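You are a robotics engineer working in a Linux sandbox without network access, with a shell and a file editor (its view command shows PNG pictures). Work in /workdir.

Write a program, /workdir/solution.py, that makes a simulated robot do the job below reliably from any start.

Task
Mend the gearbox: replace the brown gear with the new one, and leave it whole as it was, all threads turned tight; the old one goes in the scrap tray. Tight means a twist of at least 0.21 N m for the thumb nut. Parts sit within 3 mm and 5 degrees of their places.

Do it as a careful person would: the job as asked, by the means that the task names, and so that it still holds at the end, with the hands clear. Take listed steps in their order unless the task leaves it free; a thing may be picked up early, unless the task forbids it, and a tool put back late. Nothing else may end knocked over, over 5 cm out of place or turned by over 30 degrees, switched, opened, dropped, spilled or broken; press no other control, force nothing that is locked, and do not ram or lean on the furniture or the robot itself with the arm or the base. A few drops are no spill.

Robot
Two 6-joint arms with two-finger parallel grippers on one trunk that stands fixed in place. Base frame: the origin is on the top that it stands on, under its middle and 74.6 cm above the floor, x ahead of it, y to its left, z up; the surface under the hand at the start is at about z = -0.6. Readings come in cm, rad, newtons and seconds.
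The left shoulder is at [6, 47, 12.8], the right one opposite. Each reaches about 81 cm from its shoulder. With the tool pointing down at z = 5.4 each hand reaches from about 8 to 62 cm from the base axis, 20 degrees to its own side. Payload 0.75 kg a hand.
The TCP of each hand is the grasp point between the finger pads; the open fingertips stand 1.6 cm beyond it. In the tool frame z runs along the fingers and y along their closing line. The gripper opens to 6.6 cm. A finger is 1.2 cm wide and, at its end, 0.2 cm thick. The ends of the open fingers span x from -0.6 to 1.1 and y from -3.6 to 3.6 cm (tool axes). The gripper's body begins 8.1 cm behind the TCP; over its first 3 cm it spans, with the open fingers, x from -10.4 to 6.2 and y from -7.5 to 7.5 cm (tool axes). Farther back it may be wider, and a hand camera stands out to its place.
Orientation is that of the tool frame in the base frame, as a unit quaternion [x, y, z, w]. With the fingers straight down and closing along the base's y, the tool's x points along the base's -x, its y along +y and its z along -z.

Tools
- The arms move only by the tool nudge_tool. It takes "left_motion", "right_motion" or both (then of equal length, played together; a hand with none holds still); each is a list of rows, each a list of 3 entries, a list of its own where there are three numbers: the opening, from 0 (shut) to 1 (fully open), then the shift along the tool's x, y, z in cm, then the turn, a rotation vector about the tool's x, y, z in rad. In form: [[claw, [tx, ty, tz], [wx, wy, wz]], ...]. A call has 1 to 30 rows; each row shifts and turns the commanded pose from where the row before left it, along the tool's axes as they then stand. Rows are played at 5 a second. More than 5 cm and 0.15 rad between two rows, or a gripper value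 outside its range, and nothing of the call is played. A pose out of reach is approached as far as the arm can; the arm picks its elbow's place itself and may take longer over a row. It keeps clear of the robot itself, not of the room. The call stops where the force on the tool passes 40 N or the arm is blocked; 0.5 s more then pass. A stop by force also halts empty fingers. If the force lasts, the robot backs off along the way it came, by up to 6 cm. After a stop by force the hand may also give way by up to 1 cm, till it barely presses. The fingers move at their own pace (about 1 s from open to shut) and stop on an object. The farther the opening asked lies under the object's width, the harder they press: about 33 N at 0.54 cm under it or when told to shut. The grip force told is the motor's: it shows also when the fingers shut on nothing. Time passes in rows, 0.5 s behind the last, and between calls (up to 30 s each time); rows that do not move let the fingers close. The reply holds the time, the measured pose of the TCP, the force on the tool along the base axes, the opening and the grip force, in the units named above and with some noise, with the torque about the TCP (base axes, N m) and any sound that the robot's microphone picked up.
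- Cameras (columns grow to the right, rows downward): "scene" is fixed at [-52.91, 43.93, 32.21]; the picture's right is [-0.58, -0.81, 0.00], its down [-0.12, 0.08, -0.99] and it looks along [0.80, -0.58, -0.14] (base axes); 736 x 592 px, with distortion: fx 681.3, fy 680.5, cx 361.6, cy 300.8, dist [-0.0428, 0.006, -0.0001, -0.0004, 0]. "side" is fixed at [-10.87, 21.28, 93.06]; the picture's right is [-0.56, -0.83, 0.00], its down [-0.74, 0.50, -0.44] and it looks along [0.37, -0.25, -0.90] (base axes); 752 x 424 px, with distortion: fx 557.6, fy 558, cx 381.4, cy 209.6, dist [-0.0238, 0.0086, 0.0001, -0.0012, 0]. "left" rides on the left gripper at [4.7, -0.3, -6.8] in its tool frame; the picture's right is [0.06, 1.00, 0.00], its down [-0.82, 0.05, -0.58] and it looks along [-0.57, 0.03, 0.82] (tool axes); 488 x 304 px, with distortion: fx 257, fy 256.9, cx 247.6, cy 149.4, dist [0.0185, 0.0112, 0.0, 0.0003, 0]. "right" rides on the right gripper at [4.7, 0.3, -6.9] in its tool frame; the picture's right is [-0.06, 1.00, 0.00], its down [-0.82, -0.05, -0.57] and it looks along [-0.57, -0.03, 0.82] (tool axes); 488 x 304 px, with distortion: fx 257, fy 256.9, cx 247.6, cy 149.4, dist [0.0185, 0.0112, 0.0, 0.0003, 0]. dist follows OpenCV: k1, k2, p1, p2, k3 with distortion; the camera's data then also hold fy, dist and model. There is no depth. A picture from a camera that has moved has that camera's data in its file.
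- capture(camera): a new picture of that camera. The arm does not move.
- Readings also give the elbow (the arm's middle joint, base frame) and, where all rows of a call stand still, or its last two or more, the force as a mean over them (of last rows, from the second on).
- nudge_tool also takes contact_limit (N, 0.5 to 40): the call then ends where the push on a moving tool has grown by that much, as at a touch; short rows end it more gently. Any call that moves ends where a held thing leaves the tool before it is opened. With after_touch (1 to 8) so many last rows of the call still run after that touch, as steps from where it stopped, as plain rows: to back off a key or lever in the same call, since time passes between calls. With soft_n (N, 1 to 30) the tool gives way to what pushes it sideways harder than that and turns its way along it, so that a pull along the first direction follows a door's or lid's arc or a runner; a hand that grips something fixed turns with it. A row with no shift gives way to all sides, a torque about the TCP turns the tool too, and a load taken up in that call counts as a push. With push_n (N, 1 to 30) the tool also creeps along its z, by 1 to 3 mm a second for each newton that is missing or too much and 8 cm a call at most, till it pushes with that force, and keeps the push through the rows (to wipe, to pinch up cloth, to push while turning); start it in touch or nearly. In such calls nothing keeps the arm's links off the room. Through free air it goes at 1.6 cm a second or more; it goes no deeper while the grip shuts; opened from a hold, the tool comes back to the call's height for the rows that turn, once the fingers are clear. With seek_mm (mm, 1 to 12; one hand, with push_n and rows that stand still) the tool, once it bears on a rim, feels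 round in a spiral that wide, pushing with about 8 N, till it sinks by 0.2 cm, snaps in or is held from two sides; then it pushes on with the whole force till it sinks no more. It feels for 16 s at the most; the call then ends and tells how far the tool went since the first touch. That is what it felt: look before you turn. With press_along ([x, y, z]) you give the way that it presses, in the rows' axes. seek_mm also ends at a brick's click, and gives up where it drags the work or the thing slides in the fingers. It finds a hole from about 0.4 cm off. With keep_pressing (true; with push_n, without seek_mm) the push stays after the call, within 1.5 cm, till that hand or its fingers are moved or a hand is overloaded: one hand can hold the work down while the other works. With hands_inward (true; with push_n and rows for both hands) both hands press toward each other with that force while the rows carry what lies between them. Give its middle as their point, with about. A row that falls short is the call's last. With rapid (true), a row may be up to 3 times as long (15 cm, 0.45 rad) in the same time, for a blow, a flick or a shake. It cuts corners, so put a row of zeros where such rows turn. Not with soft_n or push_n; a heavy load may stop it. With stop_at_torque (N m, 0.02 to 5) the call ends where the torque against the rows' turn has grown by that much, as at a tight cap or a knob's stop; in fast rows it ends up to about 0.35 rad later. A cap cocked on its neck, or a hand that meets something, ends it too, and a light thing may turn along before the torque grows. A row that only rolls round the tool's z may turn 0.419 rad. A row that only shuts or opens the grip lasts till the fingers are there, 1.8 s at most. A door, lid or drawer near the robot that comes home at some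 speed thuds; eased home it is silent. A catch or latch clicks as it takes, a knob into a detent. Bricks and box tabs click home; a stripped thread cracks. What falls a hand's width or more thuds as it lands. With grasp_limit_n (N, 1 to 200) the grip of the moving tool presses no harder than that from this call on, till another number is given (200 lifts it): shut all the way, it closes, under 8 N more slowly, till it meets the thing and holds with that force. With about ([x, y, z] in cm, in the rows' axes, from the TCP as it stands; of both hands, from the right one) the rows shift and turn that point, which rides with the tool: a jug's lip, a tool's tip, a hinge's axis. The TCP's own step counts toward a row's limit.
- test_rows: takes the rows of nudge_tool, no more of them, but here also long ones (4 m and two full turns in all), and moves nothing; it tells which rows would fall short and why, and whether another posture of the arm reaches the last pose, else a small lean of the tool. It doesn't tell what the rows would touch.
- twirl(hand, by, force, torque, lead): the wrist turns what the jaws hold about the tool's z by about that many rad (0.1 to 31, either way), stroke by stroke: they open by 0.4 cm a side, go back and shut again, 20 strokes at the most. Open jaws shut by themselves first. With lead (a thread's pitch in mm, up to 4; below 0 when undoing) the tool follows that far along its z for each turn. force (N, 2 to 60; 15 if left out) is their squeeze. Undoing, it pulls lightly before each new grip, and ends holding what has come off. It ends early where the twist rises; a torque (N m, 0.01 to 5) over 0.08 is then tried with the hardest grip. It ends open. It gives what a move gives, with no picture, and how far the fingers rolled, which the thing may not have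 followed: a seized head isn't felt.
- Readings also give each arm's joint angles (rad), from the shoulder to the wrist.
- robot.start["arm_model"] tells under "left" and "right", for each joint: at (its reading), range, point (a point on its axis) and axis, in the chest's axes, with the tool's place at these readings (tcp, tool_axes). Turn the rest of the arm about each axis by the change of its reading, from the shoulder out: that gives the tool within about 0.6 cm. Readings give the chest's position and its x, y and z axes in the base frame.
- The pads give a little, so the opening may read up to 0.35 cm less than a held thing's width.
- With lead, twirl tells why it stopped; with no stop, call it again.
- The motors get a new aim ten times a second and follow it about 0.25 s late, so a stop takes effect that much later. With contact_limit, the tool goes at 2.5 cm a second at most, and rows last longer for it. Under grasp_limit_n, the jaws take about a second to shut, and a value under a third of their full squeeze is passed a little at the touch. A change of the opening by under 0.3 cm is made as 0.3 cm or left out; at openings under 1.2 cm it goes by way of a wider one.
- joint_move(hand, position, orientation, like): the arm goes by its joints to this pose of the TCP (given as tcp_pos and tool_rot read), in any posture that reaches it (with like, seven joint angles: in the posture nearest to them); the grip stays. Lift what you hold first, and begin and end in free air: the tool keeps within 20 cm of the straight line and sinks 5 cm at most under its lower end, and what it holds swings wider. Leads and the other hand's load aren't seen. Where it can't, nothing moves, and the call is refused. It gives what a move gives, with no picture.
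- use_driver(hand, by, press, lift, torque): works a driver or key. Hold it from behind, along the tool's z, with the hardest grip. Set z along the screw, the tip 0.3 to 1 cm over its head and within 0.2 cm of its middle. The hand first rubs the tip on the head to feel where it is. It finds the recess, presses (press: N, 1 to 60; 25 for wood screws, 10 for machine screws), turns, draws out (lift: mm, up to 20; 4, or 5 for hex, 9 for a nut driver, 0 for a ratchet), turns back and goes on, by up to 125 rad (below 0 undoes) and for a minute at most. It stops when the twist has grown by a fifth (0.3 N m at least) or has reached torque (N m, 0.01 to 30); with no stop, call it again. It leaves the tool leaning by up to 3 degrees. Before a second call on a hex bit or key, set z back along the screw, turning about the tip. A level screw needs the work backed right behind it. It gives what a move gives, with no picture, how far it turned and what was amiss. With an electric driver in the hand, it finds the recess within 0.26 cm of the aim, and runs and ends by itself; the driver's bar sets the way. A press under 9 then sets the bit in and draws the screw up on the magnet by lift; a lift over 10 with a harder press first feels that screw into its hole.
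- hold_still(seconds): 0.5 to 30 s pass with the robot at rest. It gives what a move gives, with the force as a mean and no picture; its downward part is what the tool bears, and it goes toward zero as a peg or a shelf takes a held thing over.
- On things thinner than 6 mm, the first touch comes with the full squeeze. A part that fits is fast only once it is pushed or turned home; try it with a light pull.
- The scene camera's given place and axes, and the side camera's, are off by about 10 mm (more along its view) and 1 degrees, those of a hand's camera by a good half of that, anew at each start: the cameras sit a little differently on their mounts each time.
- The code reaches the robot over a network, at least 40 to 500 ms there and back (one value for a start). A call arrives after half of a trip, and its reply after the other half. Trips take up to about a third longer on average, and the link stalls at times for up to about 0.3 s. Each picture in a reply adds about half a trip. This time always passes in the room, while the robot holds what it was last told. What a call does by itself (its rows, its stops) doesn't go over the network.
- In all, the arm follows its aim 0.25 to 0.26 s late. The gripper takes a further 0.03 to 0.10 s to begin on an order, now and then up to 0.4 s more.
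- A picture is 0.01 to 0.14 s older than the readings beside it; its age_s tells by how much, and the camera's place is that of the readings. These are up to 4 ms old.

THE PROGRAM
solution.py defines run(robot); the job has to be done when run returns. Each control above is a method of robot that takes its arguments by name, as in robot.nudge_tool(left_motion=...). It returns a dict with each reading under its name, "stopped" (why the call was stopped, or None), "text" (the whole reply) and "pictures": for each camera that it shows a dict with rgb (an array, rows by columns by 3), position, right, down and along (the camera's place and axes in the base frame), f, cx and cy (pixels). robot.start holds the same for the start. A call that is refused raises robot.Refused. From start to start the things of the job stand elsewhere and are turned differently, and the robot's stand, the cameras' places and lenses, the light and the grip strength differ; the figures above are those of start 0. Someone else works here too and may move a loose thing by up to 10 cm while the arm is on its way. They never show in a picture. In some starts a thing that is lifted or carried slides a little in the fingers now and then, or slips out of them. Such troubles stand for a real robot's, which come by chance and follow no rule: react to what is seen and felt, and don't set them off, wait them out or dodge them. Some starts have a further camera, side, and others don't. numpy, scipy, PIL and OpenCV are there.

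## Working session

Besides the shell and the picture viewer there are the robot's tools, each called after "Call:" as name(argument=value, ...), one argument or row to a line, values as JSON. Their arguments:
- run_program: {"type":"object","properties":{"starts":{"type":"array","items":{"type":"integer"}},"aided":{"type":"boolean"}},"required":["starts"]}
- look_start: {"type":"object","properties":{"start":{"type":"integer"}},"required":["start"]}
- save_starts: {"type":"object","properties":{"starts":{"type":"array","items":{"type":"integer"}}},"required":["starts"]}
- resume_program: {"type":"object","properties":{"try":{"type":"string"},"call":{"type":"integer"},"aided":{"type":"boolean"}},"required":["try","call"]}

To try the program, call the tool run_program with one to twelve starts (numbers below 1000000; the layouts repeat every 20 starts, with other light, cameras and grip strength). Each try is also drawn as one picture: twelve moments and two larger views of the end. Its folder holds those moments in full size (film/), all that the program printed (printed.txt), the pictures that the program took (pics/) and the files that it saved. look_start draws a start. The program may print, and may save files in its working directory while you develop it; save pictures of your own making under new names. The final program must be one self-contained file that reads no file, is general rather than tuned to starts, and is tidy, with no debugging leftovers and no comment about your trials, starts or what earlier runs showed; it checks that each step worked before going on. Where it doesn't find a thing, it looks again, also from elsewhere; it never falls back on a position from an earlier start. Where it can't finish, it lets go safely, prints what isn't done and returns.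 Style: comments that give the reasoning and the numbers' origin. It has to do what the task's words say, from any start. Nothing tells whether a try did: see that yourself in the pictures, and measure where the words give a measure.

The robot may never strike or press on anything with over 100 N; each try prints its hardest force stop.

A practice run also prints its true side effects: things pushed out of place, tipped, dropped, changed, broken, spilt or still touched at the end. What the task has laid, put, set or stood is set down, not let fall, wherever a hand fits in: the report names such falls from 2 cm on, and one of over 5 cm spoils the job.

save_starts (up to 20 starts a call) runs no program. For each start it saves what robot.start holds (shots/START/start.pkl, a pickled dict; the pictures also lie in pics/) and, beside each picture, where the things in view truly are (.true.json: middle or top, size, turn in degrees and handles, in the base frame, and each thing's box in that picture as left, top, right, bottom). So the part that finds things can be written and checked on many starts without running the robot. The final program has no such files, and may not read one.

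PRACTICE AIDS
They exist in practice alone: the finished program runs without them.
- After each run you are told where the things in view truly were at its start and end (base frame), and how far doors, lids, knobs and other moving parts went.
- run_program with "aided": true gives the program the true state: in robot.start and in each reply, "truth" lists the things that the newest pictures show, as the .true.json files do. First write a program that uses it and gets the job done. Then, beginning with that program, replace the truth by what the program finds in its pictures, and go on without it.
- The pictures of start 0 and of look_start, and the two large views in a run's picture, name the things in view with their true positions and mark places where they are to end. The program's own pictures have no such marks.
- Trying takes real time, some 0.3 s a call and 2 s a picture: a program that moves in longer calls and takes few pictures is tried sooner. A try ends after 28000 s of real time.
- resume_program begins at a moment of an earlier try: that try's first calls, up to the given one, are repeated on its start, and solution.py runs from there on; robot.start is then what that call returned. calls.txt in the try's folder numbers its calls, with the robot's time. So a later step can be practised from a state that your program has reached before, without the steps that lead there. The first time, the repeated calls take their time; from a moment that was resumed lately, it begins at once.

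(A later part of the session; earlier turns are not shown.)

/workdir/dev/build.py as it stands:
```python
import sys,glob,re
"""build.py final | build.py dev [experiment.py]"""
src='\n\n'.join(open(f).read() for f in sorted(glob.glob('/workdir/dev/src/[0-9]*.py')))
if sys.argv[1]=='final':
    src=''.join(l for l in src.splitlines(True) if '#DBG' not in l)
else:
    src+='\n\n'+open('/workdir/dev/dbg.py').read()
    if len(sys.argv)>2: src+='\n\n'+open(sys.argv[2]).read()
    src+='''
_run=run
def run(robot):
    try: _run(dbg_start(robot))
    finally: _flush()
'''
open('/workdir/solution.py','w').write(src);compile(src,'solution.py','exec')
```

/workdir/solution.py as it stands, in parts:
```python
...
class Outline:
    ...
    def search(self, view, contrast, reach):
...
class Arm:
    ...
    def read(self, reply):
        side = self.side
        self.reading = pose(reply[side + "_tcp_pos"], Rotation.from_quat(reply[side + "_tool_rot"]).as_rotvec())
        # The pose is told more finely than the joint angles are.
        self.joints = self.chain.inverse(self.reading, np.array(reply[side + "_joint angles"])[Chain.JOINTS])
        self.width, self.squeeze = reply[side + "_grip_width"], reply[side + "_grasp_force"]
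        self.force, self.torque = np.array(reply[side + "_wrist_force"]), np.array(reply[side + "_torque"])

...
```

```bash
cd /workdir/dev; cat src/30_view.py src/35_fit.py dbg.py off.py ed.py; cat ../o.sh ../c.sh
```

```text
# ----------------------------------------------------------------------------
# Pictures
# ----------------------------------------------------------------------------

def features(rgb):
    """Log brightness and two hue axes: shadows change only the first."""
    red, green, blue = np.moveaxis(rgb, -1, 0)
    total = red + green + blue + 0.25  # the offset calms the grain of dark pixels
    return np.stack([0.3 * np.log(total), 1.5 * (red - blue) / total,
                     (2 * green - red - blue) / total], -1)


LOOKS = features(COLOURS)


class View:
    """One picture and its camera."""

    def __init__(self, picture):
        self.rgb = np.asarray(picture["rgb"], np.float32)
        self.size = np.array(self.rgb.shape[1::-1])
        self.focal = np.array([picture["f"], picture.get("fy", picture["f"])])
        self.centre = np.array([picture["cx"], picture["cy"]])
        self.lens = np.array(picture.get("dist", np.zeros(5)), float)
        axes = np.array([picture["right"], picture["down"], picture["along"]]).T
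        self.camera = pose(picture["position"], turn_of(axes))
        self.features = None

    def balance(self, bodies, grey):
        """Scale the colours so that the table is (1, 1, 1); grey serves if too little of it shows."""
        pixels = lattice(np.arange(0, self.size[0], 8), np.arange(0, self.size[1], 8))
        colours = self.rgb[pixels[:, 1], pixels[:, 0]]
        light = colours.mean(1)
        keep = ((self.cast(bodies, pixels)[0] < 0) & (np.ptp(colours, axis=1) < 0.35 * light)
                & (norm(self.on_level(pixels, 0) - self.camera[:3, 3], axis=1) < self.camera[2, 3] + 12))
        if keep.sum() > 40:
            # The darkest pixels are shade, and the lighter ones may be the leaflet.
            low, high = np.percentile(light[keep], (25, 60))
            grey = np.maximum(np.median(colours[keep & (light >= low) & (light <= high)], 0), 10)
        self.show(self.rgb / grey)
        return grey

    def show(self, rgb):
        self.rgb = rgb.astype(np.float32)
        self.features = features(cv2.GaussianBlur(self.rgb, (0, 0), 0.7))

    def mask(self, material):
        """The pixels of a material's hue; red, brown and yellow lie 28 degrees apart."""
        hue, typical = self.features[..., 1:], LOOKS[material, 1:]
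        if material == BLACK:
            return (self.features[..., 0] < 0.3 * np.log(2.0)) & (norm(hue, axis=2) < 0.12)
        share = hue @ typical / (typical @ typical)
        spread = (30 if material == BLUE else 14) * DEG
        return (share > 0.45) & (unit(hue) @ unit(typical) > np.cos(spread))

    def project(self, points):
        """Pixels of points that are given in the camera's frame."""
        flat = np.clip(points[..., :2] / np.maximum(points[..., 2:], 0.2), -2.5, 2.5)
        x, y = flat[..., :1], flat[..., 1:]
        k1, k2, p1, p2, k3 = self.lens
        r2 = x * x + y * y
        flat = flat * (1 + r2 * (k1 + r2 * (k2 + r2 * k3)) + 2 * p1 * y + 2 * p2 * x) + r2 * (p2, p1)
        return flat * self.focal + self.centre

    def pixels_of(self, points):
        return self.project(carry(inv(self.camera), points))

    def rays(self, pixels):
        """Rays in the camera's frame, of depth 1."""
        matrix = np.diag([*self.focal, 1.0])
        matrix[:2, 2] = self.centre
        flat = cv2.undistortPoints(np.array(pixels, float).reshape(-1, 1, 2), matrix, self.lens)
        return np.c_[flat[:, 0], np.ones(len(flat))]

    def on_level(self, pixels, height):
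        """Where the pixels' rays meet a level plane (far off if they do not)."""
        rays = self.rays(pixels) @ self.camera[:3, :3].T
        reach = (height - self.camera[2, 3]) / np.minimum(rays[:, 2:], -1e-3)
        return self.camera[:3, 3] + rays * reach

    def inside(self, pixels, margin=2):
        return ((pixels > margin) & (pixels < self.size - 1 - margin)).all(-1)

    @staticmethod
    def sample(image, pixels):
        return cv2.remap(image, pixels.astype(np.float32), None, cv2.INTER_LINEAR,
                         borderMode=cv2.BORDER_REPLICATE)

    def cast(self, bodies, pixels):
        """Body number (-1: none), solid, material and depth seen at each pixel.

        A body is a shape with its pose in the camera's frame.
        """
        count = len(pixels)
        body, solid = np.full(count, -1), np.zeros(count, int)
        material, depth = np.full(count, TABLE), np.full(count, np.inf)
        rays = self.rays(pixels) if count else np.zeros((0, 3))
        for number, (shape, place) in enumerate(bodies):
            reach, hit = shape.cast(inv(place)[:3, 3], rays @ place[:3, :3])
            nearer = reach < depth
            body[nearer], solid[nearer], depth[nearer] = number, hit[nearer], reach[nearer]
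            material[nearer] = shape.materials[hit[nearer]]
        return body, solid, material, depth

    def covered(self, bodies):
        """A mask of the pixels on or right beside the bodies."""
        pixels = lattice(np.arange(1, self.size[1], 3), np.arange(1, self.size[0], 3))[:, ::-1]
        mask = (self.cast(bodies, pixels)[0] >= 0).reshape(-1, (self.size[0] + 1) // 3)
        return cv2.resize(ndimage.binary_dilation(mask, iterations=2).astype(np.float32), self.size.tolist())


class Outline:
    """Points on the visible outline of some bodies, and the edges found near them."""

    def __init__(self, view, bodies, chosen, reach):
        """Search reach pixels to either side of the chosen bodies' outlines."""
        spacing = 3.0 if reach < 6 else 5.0
        pieces = [self.trace(view, number, *bodies[number], spacing) for number in chosen]
        body, solid, points, pixels, normals, depth, where = map(np.concatenate, zip(*pieces))
        within = view.cast(bodies, pixels - 0.6 * normals)
        keep = (within[0] == body) & ((within[1] == solid) | (abs(within[3] - depth) < 0.1))
        body, points, pixels, normals, depth, where, inner = (
            values[keep] for values in (body, points, pixels, normals, depth, where, within[2]))
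        # An edge counts where two unlike materials meet, each wider than the blur.
        deeper = view.cast(bodies, pixels - 2.2 * normals)[2]
        _, _, outer, behind = view.cast(bodies, pixels + 0.6 * normals)
        farther = view.cast(bodies, pixels + 2.2 * normals)[2]
        contrast = LOOKS[inner] - LOOKS[outer]
        keep = ((deeper == inner) & (farther == outer) & (behind > depth - 0.3)
                & (inner != UNSURE) & (outer != UNSURE) & (norm(contrast, axis=1) > 0.12))
        self.body, self.points, self.pixels, self.normals, self.where, self.inner, self.outer = (
            values[keep] for values in (body, points, pixels, normals, where, inner, outer))
        self.offsets, self.weights = np.zeros(0), np.zeros(0)
        if keep.any():
            self.search(view, contrast[keep], reach)
        self.found = self.pixels + self.normals * self.offsets[:, None]

    @staticmethod
    def trace(view, number, shape, place, spacing):
        edges = shape.outline(inv(place)[:3, 3])
        ends = view.project(carry(place, shape.vertices))[edges[:, :2]]
        lengths = np.minimum(norm(ends[:, 1] - ends[:, 0], axis=1), 900) + 1e-9
        total = np.cumsum(lengths)
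        marks = np.arange(spacing / 2, total[-1] if len(total) else 0, spacing)
        index = np.searchsorted(total, marks)
        share = 1 - (total[index] - marks) / lengths[index]
        edges = edges[index]
        first, second = shape.vertices[edges[:, 0]], shape.vertices[edges[:, 1]]
        points = first + share[:, None] * (second - first)
        seen = carry(place, points)
        pixels = view.project(seen)
        along = unit(view.project(carry(place, points + 0.01 * unit(second - first))) - pixels)
        normals = along[:, ::-1] * (1, -1)
        inward = view.project(carry(place, points + 0.01 * (shape.middles[edges[:, 4]] - points))) - pixels
        normals *= -np.sign((normals * inward).sum(1))[:, None]
        keep = view.inside(pixels, 4) & (seen[:, 2] > 1)
        return [values[keep] for values in (
            np.full(len(points), number), edges[:, 4], points, pixels, normals, seen[:, 2],
            np.c_[edges[:, :2], share])]

    def search(self, view, contrast, reach):
        step = 0.5 if reach < 10 else 1.0
        offsets = np.arange(-reach - 2, reach + 2 + step / 2, step)
        lines = self.pixels[:, None] + offsets[:, None] * self.normals[:, None]
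        # Where the hue differs, trust it rather than the shading.
        coloured = norm(contrast[:, 1:], axis=1) > 0.2
        aim = contrast * np.where(coloured[:, None], (0.3, 1, 1), 1)
        profile = (view.sample(view.features, lines) * aim[:, None]).sum(2)
        profile /= (aim * contrast).sum(1)[:, None]
        blur = max(0.7, reach / 10)
        fall = -ndimage.gaussian_filter1d(profile, blur / step, order=1, mode="nearest") / step
        fall *= 2.5 * np.hypot(blur, 1.2)  # now about 1 at an edge of the expected contrast
        peaks = (fall >= np.roll(fall, 1, 1)) & (fall > np.roll(fall, -1, 1)) & (abs(offsets) <= reach)
        merit = np.where(peaks, np.minimum(fall, 0.9), 0) * np.exp(-0.7 * (offsets / reach) ** 2)
        best = merit.argmax(1)
        rows = np.arange(len(best))
        self.offsets = offsets[best]
        self.weights = np.clip((fall[rows, best] - 0.2) / 0.3, 0, 1) * peaks[rows, best]
        # Ratios shift a blurred edge to its darker side; the plain colours do not.
        near = np.arange(-2.5, 2.6, 0.5)
        for _ in range(2):
            lines = self.pixels[:, None] + (self.offsets[:, None] + near)[..., None] * self.normals[:, None]
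            colours = view.sample(view.rgb, lines)
            change = colours[:, :2].mean(1) - colours[:, -2:].mean(1)
            change -= 0.7 * coloured[:, None] * change.mean(1, keepdims=True)
            slope = np.maximum(-np.diff((colours * change[:, None]).sum(2)), 0) ** 2 + 1e-12
            self.offsets = self.offsets + slope @ (near[:-1] + 0.25) / slope.sum(1)

    def seen(self, places):
        """The points in the camera's frame, with the bodies at these places."""
        places = np.asarray(places)[self.body]
        return np.einsum("nij,nj->ni", places[:, :3, :3], self.points) + places[:, :3, 3]

    def misfit(self, view, places):
        """Each point's distance from its edge in pixels, and how that changes.

        The change is per shift and per turn of the point about the camera,
        along the camera's axes.
        """
        seen = self.seen(places)
        error = ((self.found - view.project(seen)) * self.normals).sum(1)
        across = self.normals * view.focal / seen[:, 2:]
        pull = np.c_[across, -(across * seen[:, :2]).sum(1) / seen[:, 2]]
        return error, np.c_[pull, np.cross(seen, pull)]
class Fit:
    """The move that lays some bodies' outline on a picture's edges.

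    information is what the edges tell about that move, hits the number of outline
    points that met an edge, and share their part of all that should have.
    """

    def __init__(self, view, bodies, chosen, doubt, pixels, move=np.eye(4)):
        """doubt is the move's covariance, in the camera's frame; the search begins pixels wide."""
        prior, self.move = inv(doubt), move

        def places():
            return [self.move @ place if k in chosen else place for k, (_, place) in enumerate(bodies)]

        for reach in [reach for reach in (32, 20, 12, 7) if reach < 1.6 * pixels] + [4, 2.5]:
            outline = Outline(view, [(body[0], place) for body, place in zip(bodies, places())], chosen, reach)
            for round_ in range(5):
                error, change = outline.misfit(view, places())
                # Single points are good to 0.3 px, but neighbours share their errors.
                weights = outline.weights / (1 + (error / max(reach / (1 + round_), 0.8)) ** 2) ** 2
                weighed = change.T * weights / max(reach / 4, 0.7) ** 2
                self.information = weighed @ change
                step = np.linalg.solve(self.information + prior, weighed @ error - prior @ self.step)
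                self.move = pose(step[:3], step[3:]) @ self.move
        met = outline.weights * (abs(outline.misfit(view, places())[0]) < 0.9)
        self.hits, self.share = met.sum(), met.sum() / max(len(met), 1)
        self.merit = self.hits * self.share ** 3
        self.outline = outline  #DBG

    @property
    def step(self):
        return np.r_[self.move[:3, 3], turn_of(self.move)]
# development-only logging, appended to the program by build.py
import sys as _sys; _sys.path.insert(0,'/workdir/dev')
from rec import Rec
import pickle as _pickle, atexit as _atexit
np.set_printoptions(precision=2,suppress=True,linewidth=220)
_D=dict(robot=None,f=None,view=None,cell=None)
def dbg(*a):
    if _D['f'] is None: _D['f']=open('out.txt','w')
    print(f"[{_D['robot'].n if _D['robot'] else 0}]",*[round(float(x),3) if isinstance(x,(float,np.floating)) else x for x in a],file=_D['f'],flush=True)
_KNOWN=('_tcp_pos','_tool_rot','_wrist_force','_torque','_grip_width','_grasp_force','_joint angles','_elbow','z of','mean force')
def dbg_reply(name,r):
    e={k:v for k,v in r.items() if not k.endswith(_KNOWN) and k not in('text','time','chest position','chest axes','truth','pictures') and v is not None}
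    if e: dbg('REPLY',name,r.get('time'),e)
def _flush():
    v=_D['view']
    if v is None: return
    s=1.6;im=cv2.resize(np.clip(v.rgb*100,0,255).astype(np.uint8),None,fx=s,fy=s,interpolation=cv2.INTER_CUBIC)
    for o in getattr(v,'drawn',[]):
        for p,w,d in zip(o.pixels,o.weights,o.offsets):
            x,y=np.round((p+.5)*s-.5).astype(int);im[y:y+2,x:x+2]=(0,255,0) if w>0 and abs(d)<1 else (255,0,255)
    cv2.imwrite('v%04d.jpg'%v.n,im[...,::-1],[cv2.IMWRITE_JPEG_QUALITY,92]);_D['view']=None
def dbg_view(v):
    _flush();v.n=_D['robot'].n;_D['view']=v
def true_of(part,near=None):
    rb=_D['robot'];G=_D.get('G')
    if not rb.truth or G is None: return None
    c=[t for t in rb.truth if t['name'].endswith(part.name)]
    if not c: return None
    P=[carry(inv(G),t['centre']) for t in c];near=part.place[:3,3] if near is None else near
    i=int(np.argmin([norm(p[:2]-near[:2]) for p in P]));t=c[i]
    return np.r_[P[i][:2],t['foot_top_z'][0]-G[2,3],wrap(t['yaw']*DEG-yaw_of(G))/DEG,t['tilt']]
def show(T): return np.r_[T[:3,3],yaw_of(T)/DEG,min(tilt_of(T),np.pi-tilt_of(T))/DEG]
def dbg_located(cell,view,part,best):
    if best[2] is None: return dbg('locate',part.name,'NOTHING')
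    view.__dict__.setdefault('drawn',[]).append(view.best)
    extra=('inhand',show(DOWN@inv(part.holder.tool)@best[2])) if part.holder else ()
    dbg('locate',part.name,'hits %.0f share %.2f'%(best[0]/best[1]**3,best[1]),show(best[2]),'true',true_of(part,best[2][:3,3]),*extra)
def dbg_start(robot):
    robot=Rec(robot);_D['robot']=robot
    import os,json,glob
    from truth import truth
    s=int(os.getcwd().split('start')[-1].split('_')[0]);_D['start']=s
    T=robot.start.get('truth') if robot.start.get('time')==0 else None
    if not T or len([t for t in T if t['name']=='thumb nut'])<2: T=truth(s%20)
    _D['T0']=T
    n=sorted([np.array(t['centre']) for t in T if t['name']=='thumb nut'],key=lambda c:-c[1]);u=n[1]-n[0];yaw=np.arctan2(u[1],u[0])
    X={'brass pinion':(-5.5,4.05),'large gear':(4.6,2.6),'brown gear':(-1.45,2.6),'bridge bar':(0,4.45)}
    c=np.mean([(n[0]+n[1])/2-(0,0,5.8)]*2+[np.array(t['centre'])-carry(upright(yaw=yaw),(X[t['name']][0],0,X[t['name']][1])) for t in T if t['name'] in X],0)
    _D['G']=upright(*c,yaw)
    return robot
def dbg_state(arm,part=None,tag=''):
    dbg('STATE',tag,arm.side,'tool',show(arm.tool),'w',arm.width,arm.squeeze,'F',arm.force,'T',arm.torque,'lag',(arm.lag*1e3).round(),*(('part',show(part.place),'true',true_of(part)) if part else ()))
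def checkpoint(obj,cell,name):
    rb=cell.robot;cell.robot=None
    import copyreg,io
    class P(_pickle.Pickler):
        def persistent_id(s,o):
            if isinstance(o,type) and globals().get(o.__name__) is o and o.__module__ not in('builtins',): return o.__name__
            if isinstance(o,Shape):
                for k,v in globals().items():
                    if v is o: return k
    with open(f'cp_{name}.pkl','wb') as f: P(f).dump((obj,cell,rb.n))
    cell.robot=rb;dbg('CHECKPOINT',name)
def restore(robot,run,name):
    import glob
    class U(_pickle.Unpickler):
        def persistent_load(s,k): return globals()[k]
    obj,cell,n=U(open(glob.glob(f"/workdir/runs/{run:03d}_start{_D['start']}/cp_{name}.pkl")[0],'rb')).load()
    cell.robot=robot;robot.n=n
    return obj
def true0(name):
    T=[t for t in _D['T0']+_D.get('seen',[]) if t['name']==name]
    if not T: return None
    t=T[-1];q=carry(inv(_D['G']),t['centre']);return upright(q[0],q[1],0,t['yaw']*DEG-yaw_of(_D['G']))
def true_leaflet():
    T=true0('leaflet');return None if T is None else show(T@upright(y=-9.65))
def dbg_survey(c,views):
    dbg('work',show(c.work),'true',show(_D['G']))
    _D['views']=views
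def dbg_joints(arm,before,commands,free):
    with open('joints.pkl','ab') as f: _pickle.dump((_D['robot'].n,arm.side,before[0],before[1],np.array(commands),arm.joints,free,arm.chain.forward(arm.joints)[1],arm.force),f)
"""offline replay helpers"""
import sys,os,glob,pickle
sys.path.insert(0,'/workdir/dev')
_src='\n\n'.join(open(f).read() for f in sorted(glob.glob('/workdir/dev/src/[0-9]*.py')))
exec(compile(_src,'src','exec'));exec(open('/workdir/dev/dbg.py').read())
from rec import load
VERBOSE=[False]
def dbg(*a):
    if VERBOSE[0]: print(*[round(float(x),3) if isinstance(x,(float,np.floating)) else x for x in a])
def dbg_view(v): v.n=_D["robot"].n
class Fake:
    Refused=KeyError
    def __init__(s,run,start):
        s.log=load(run,start);s.start=s.log[0][2];s.truth=s.start.get('truth')
        total=len(open(glob.glob(f'/workdir/runs/{run:03d}_start{start}/calls.txt')[0]).read().strip().splitlines())
        s.base=total-(len(s.log)-1);s.n=s.base
    def __getattr__(s,name):
        def call(**k):
            s.n+=1;n,_,r=s.log[s.n-s.base];assert n==name,(s.n,n,name)
            if r.get('truth'): s.truth=r['truth']
            return r
        return call
def open_run(run,start):
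    rb=Fake(run,start);d=f'/tmp/x_start{start}';os.makedirs(d,exist_ok=True);cwd=os.getcwd();os.chdir(d);dbg_start(rb);os.chdir(cwd);_D['robot']=rb;return rb
def view_at(c,arm,n,learn=True):
    rb=c.robot;k=n-1
    while rb.log[k-rb.base][0] in('capture','test_rows'): k-=1
    rb.n=k-1;c.call(rb.log[k-rb.base][0]);rb.n=n-1
    return c.look(arm) if learn else c.snap(arm)
def crop(v,centre,half,shapes,size=400):
    p=v.pixels_of([centre])[0];r=half*v.focal[0]/carry(inv(v.camera),centre)[2];s=size/2/r
    M=np.array([[s,0,size/2-s*p[0]],[0,s,size/2-s*p[1]]])
    im=cv2.warpAffine(np.clip(v.rgb*110,0,255).astype(np.uint8),M,(size,size),flags=cv2.INTER_CUBIC)
    for shape,place in shapes:
        px=Outline.trace(v,0,shape,inv(v.camera)@place,1.5)[3]
        for q in px@M[:,:2].T+M[:,2]: cv2.circle(im,tuple(np.round(q).astype(int)),1,(0,255,0),-1)
    return im
def tile(ims,cols,f='/workdir/v/s.png'):
    h=max(i.shape[0] for i in ims);w=max(i.shape[1] for i in ims);rows=-(-len(ims)//cols);o=np.zeros((rows*h,cols*w,3),np.uint8)
    for k,i in enumerate(ims): o[k//cols*h:k//cols*h+i.shape[0],k%cols*w:k%cols*w+i.shape[1]]=i
    cv2.imwrite(f,o[...,::-1])
def sub(f,a,b):
    p='/workdir/dev/src/'+f;s=open(p).read();assert s.count(a)==1,(f,a,s.count(a));open(p,'w').write(s.replace(a,b))
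def cut(f,a,b,new):
    p='/workdir/dev/src/'+f;s=open(p).read();i=s.index(a);j=s.index(b,i) if b else len(s);open(p,'w').write(s[:i]+new+s[j:])
#!/bin/bash
# o.sh run [start]: compact log
cat runs/$(printf %03d $1)_start${2:-*}/out.txt | sed 's/lag \[[^]]*\]//; s/  */ /g; s/\[ /[/g; s/ \]/]/g' | cut -c1-200
#!/bin/bash
# very compact log
./o.sh $1 $2 | grep -v -e learn -e spot -e "{.stops so far" | sed 's/ w \([0-9.]*\) [0-9.]* F/ w\1 F/; s/STATE //; s/ \(left\|right\) tool \[[^]]*\]//; s/locate //; s/hits //; s/share //; s/inhand/ih/; s/REPLY nudge_tool//; s/; the commanded.*//' | cut -c1-170
```

```bash
cd /workdir/dev; python3 build.py final; python3 -c "
import ast,sys
src=open('/workdir/solution.py').read()
import re
print([l for l in src.splitlines() if re.search(r'dbg|checkpoint|true_of|show\(',l)])
print(len(src.splitlines()))"; python3 -m pyflakes ../solution.py 2>&1 | head
```

```text
['        self.show(self.rgb / grey)', '    def show(self, rgb):', '        view.show(np.mean([view.rgb for view in views], 0))']
1758
python3.13: No module named pyflakes
```

Call:
run_program(
  starts=[15],
)

```text
start 15: the program ran to its end; ended at 1449 s after 646 calls; force stops 0; side effects: none; picture: runs/036_start15/film.png
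truly, at the start (base frame, cm): brass pinion middle [18.9, 6.7, 3.2], turned -76.0 degrees; large gear middle [21.4, -3.0, 1.7], turned -76.0 degrees; new gear middle [10.9, -20.6, 0.3], turned 154.0 degrees; bridge bar middle [20.2, 1.4, 3.6], turned -76.0 degrees; hand wheel middle [18.9, 6.7, 6.9], turned -76.0 degrees; thumb nut middle [17.6, 11.9, 4.9], turned -76.0 degrees; thumb nut middle [22.9, -9.0, 4.9], turned -76.0 degrees; brown gear middle [19.9, 2.8, 1.7], turned -76.0 degrees; scrap top [29.7, -26.0, -0.5], turned 145.0 degrees; scrap tray middle [29.7, -26.0, 0.4], turned 145.0 degrees; leaflet middle [47.8, 16.7, 12.4], turned -80.0 degrees
truly, at the end (base frame, cm): brass pinion middle [18.9, 6.8, 3.2], turned -74.0 degrees; large gear middle [21.4, -3.0, 1.7], turned -76.0 degrees; new gear middle [19.9, 2.8, 1.7], turned 32.0 degrees; bridge bar middle [20.2, 1.5, 3.6], turned -75.0 degrees; hand wheel middle [18.9, 6.7, 6.9], turned -76.0 degrees; thumb nut middle [17.6, 11.9, 4.9], turned -151.0 degrees; thumb nut middle [22.9, -9.0, 4.9], turned -131.0 degrees; brown gear middle [29.8, -26.0, 0.7], turned -96.0 degrees; scrap top [29.7, -26.0, -0.5], turned 145.0 degrees; scrap tray middle [29.7, -26.0, 0.4], turned 145.0 degrees; leaflet middle [47.8, 16.7, 12.4], turned -80.0 degrees
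thumb nut tightened to 0.46 N m
trying again: the thumb nut is not where it was
thumb nut tightened to 0.48 N m
done
```

View /workdir/runs/036_start15/film.png

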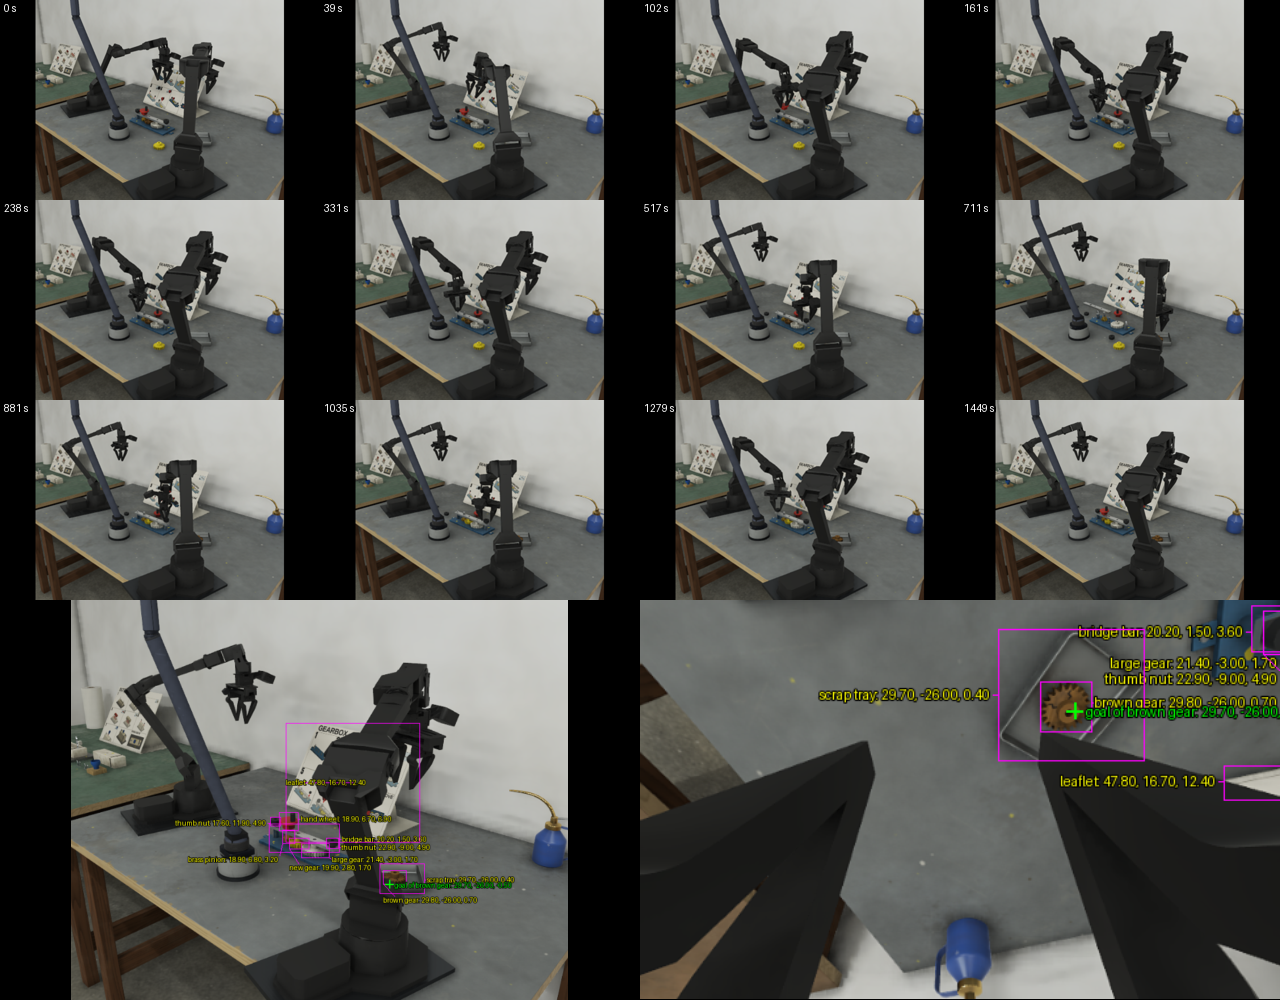

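```bash
cd /workdir; cp solution.py dev/final_v1.py; ls runs | tail -30; du -sh runs; df -h . | tail -1; cat dev/rec.py
```

```text
028_start2
029_start0
029_start1
029_start3
029_start4
029_start5
029_start6
030_start10
030_start11
030_start12
030_start4
030_start5
030_start7
030_start8
030_start9
031_start13
031_start14
031_start15
031_start16
031_start17
031_start18
031_start19
031_start21
031_start22
031_start25
032_start13
033_start13
034_start18
035_start18
036_start15
2.8G	runs
/dev/vda        252G  4.4G   77G   6% /
import pickle, numpy as np
class Rec:
    """Development wrapper: logs each call and reply."""
    def __init__(s,robot):
        s._r=robot; s.start=robot.start; s.Refused=robot.Refused; s.f=open('log.pkl','wb'); s.n=0
        s.truth=robot.start.get('truth')
        pickle.dump(('start',{},robot.start),s.f)
    def __getattr__(s,name):
        def call(**k):
            s.n+=1
            try: r=getattr(s._r,name)(**k)
            except s.Refused as e:
                pickle.dump((name,k,{'refused':str(e)}),s.f); s.f.flush(); raise
            pickle.dump((name,k,r),s.f); s.f.flush()
            if r.get('truth'): s.truth=r['truth']
            return r
        return call
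def load(run):
    import glob
    p=glob.glob(f'/workdir/runs/{int(run):03d}_*/log.pkl')[0]
    out=[]
    with open(p,'rb') as f:
        while True:
            try: out.append(pickle.load(f))
            except EOFError: return out
def load(run,start=None):
    import glob
    p=glob.glob(f'/workdir/runs/{int(run):03d}_start{"*" if start is None else start}/log.pkl')[0]
    out=[]
    with open(p,'rb') as f:
        while True:
            try: out.append(pickle.load(f))
            except EOFError: return out
```

```bash
cd /workdir/dev; python3 build.py dev
```

```text
(no output)
```

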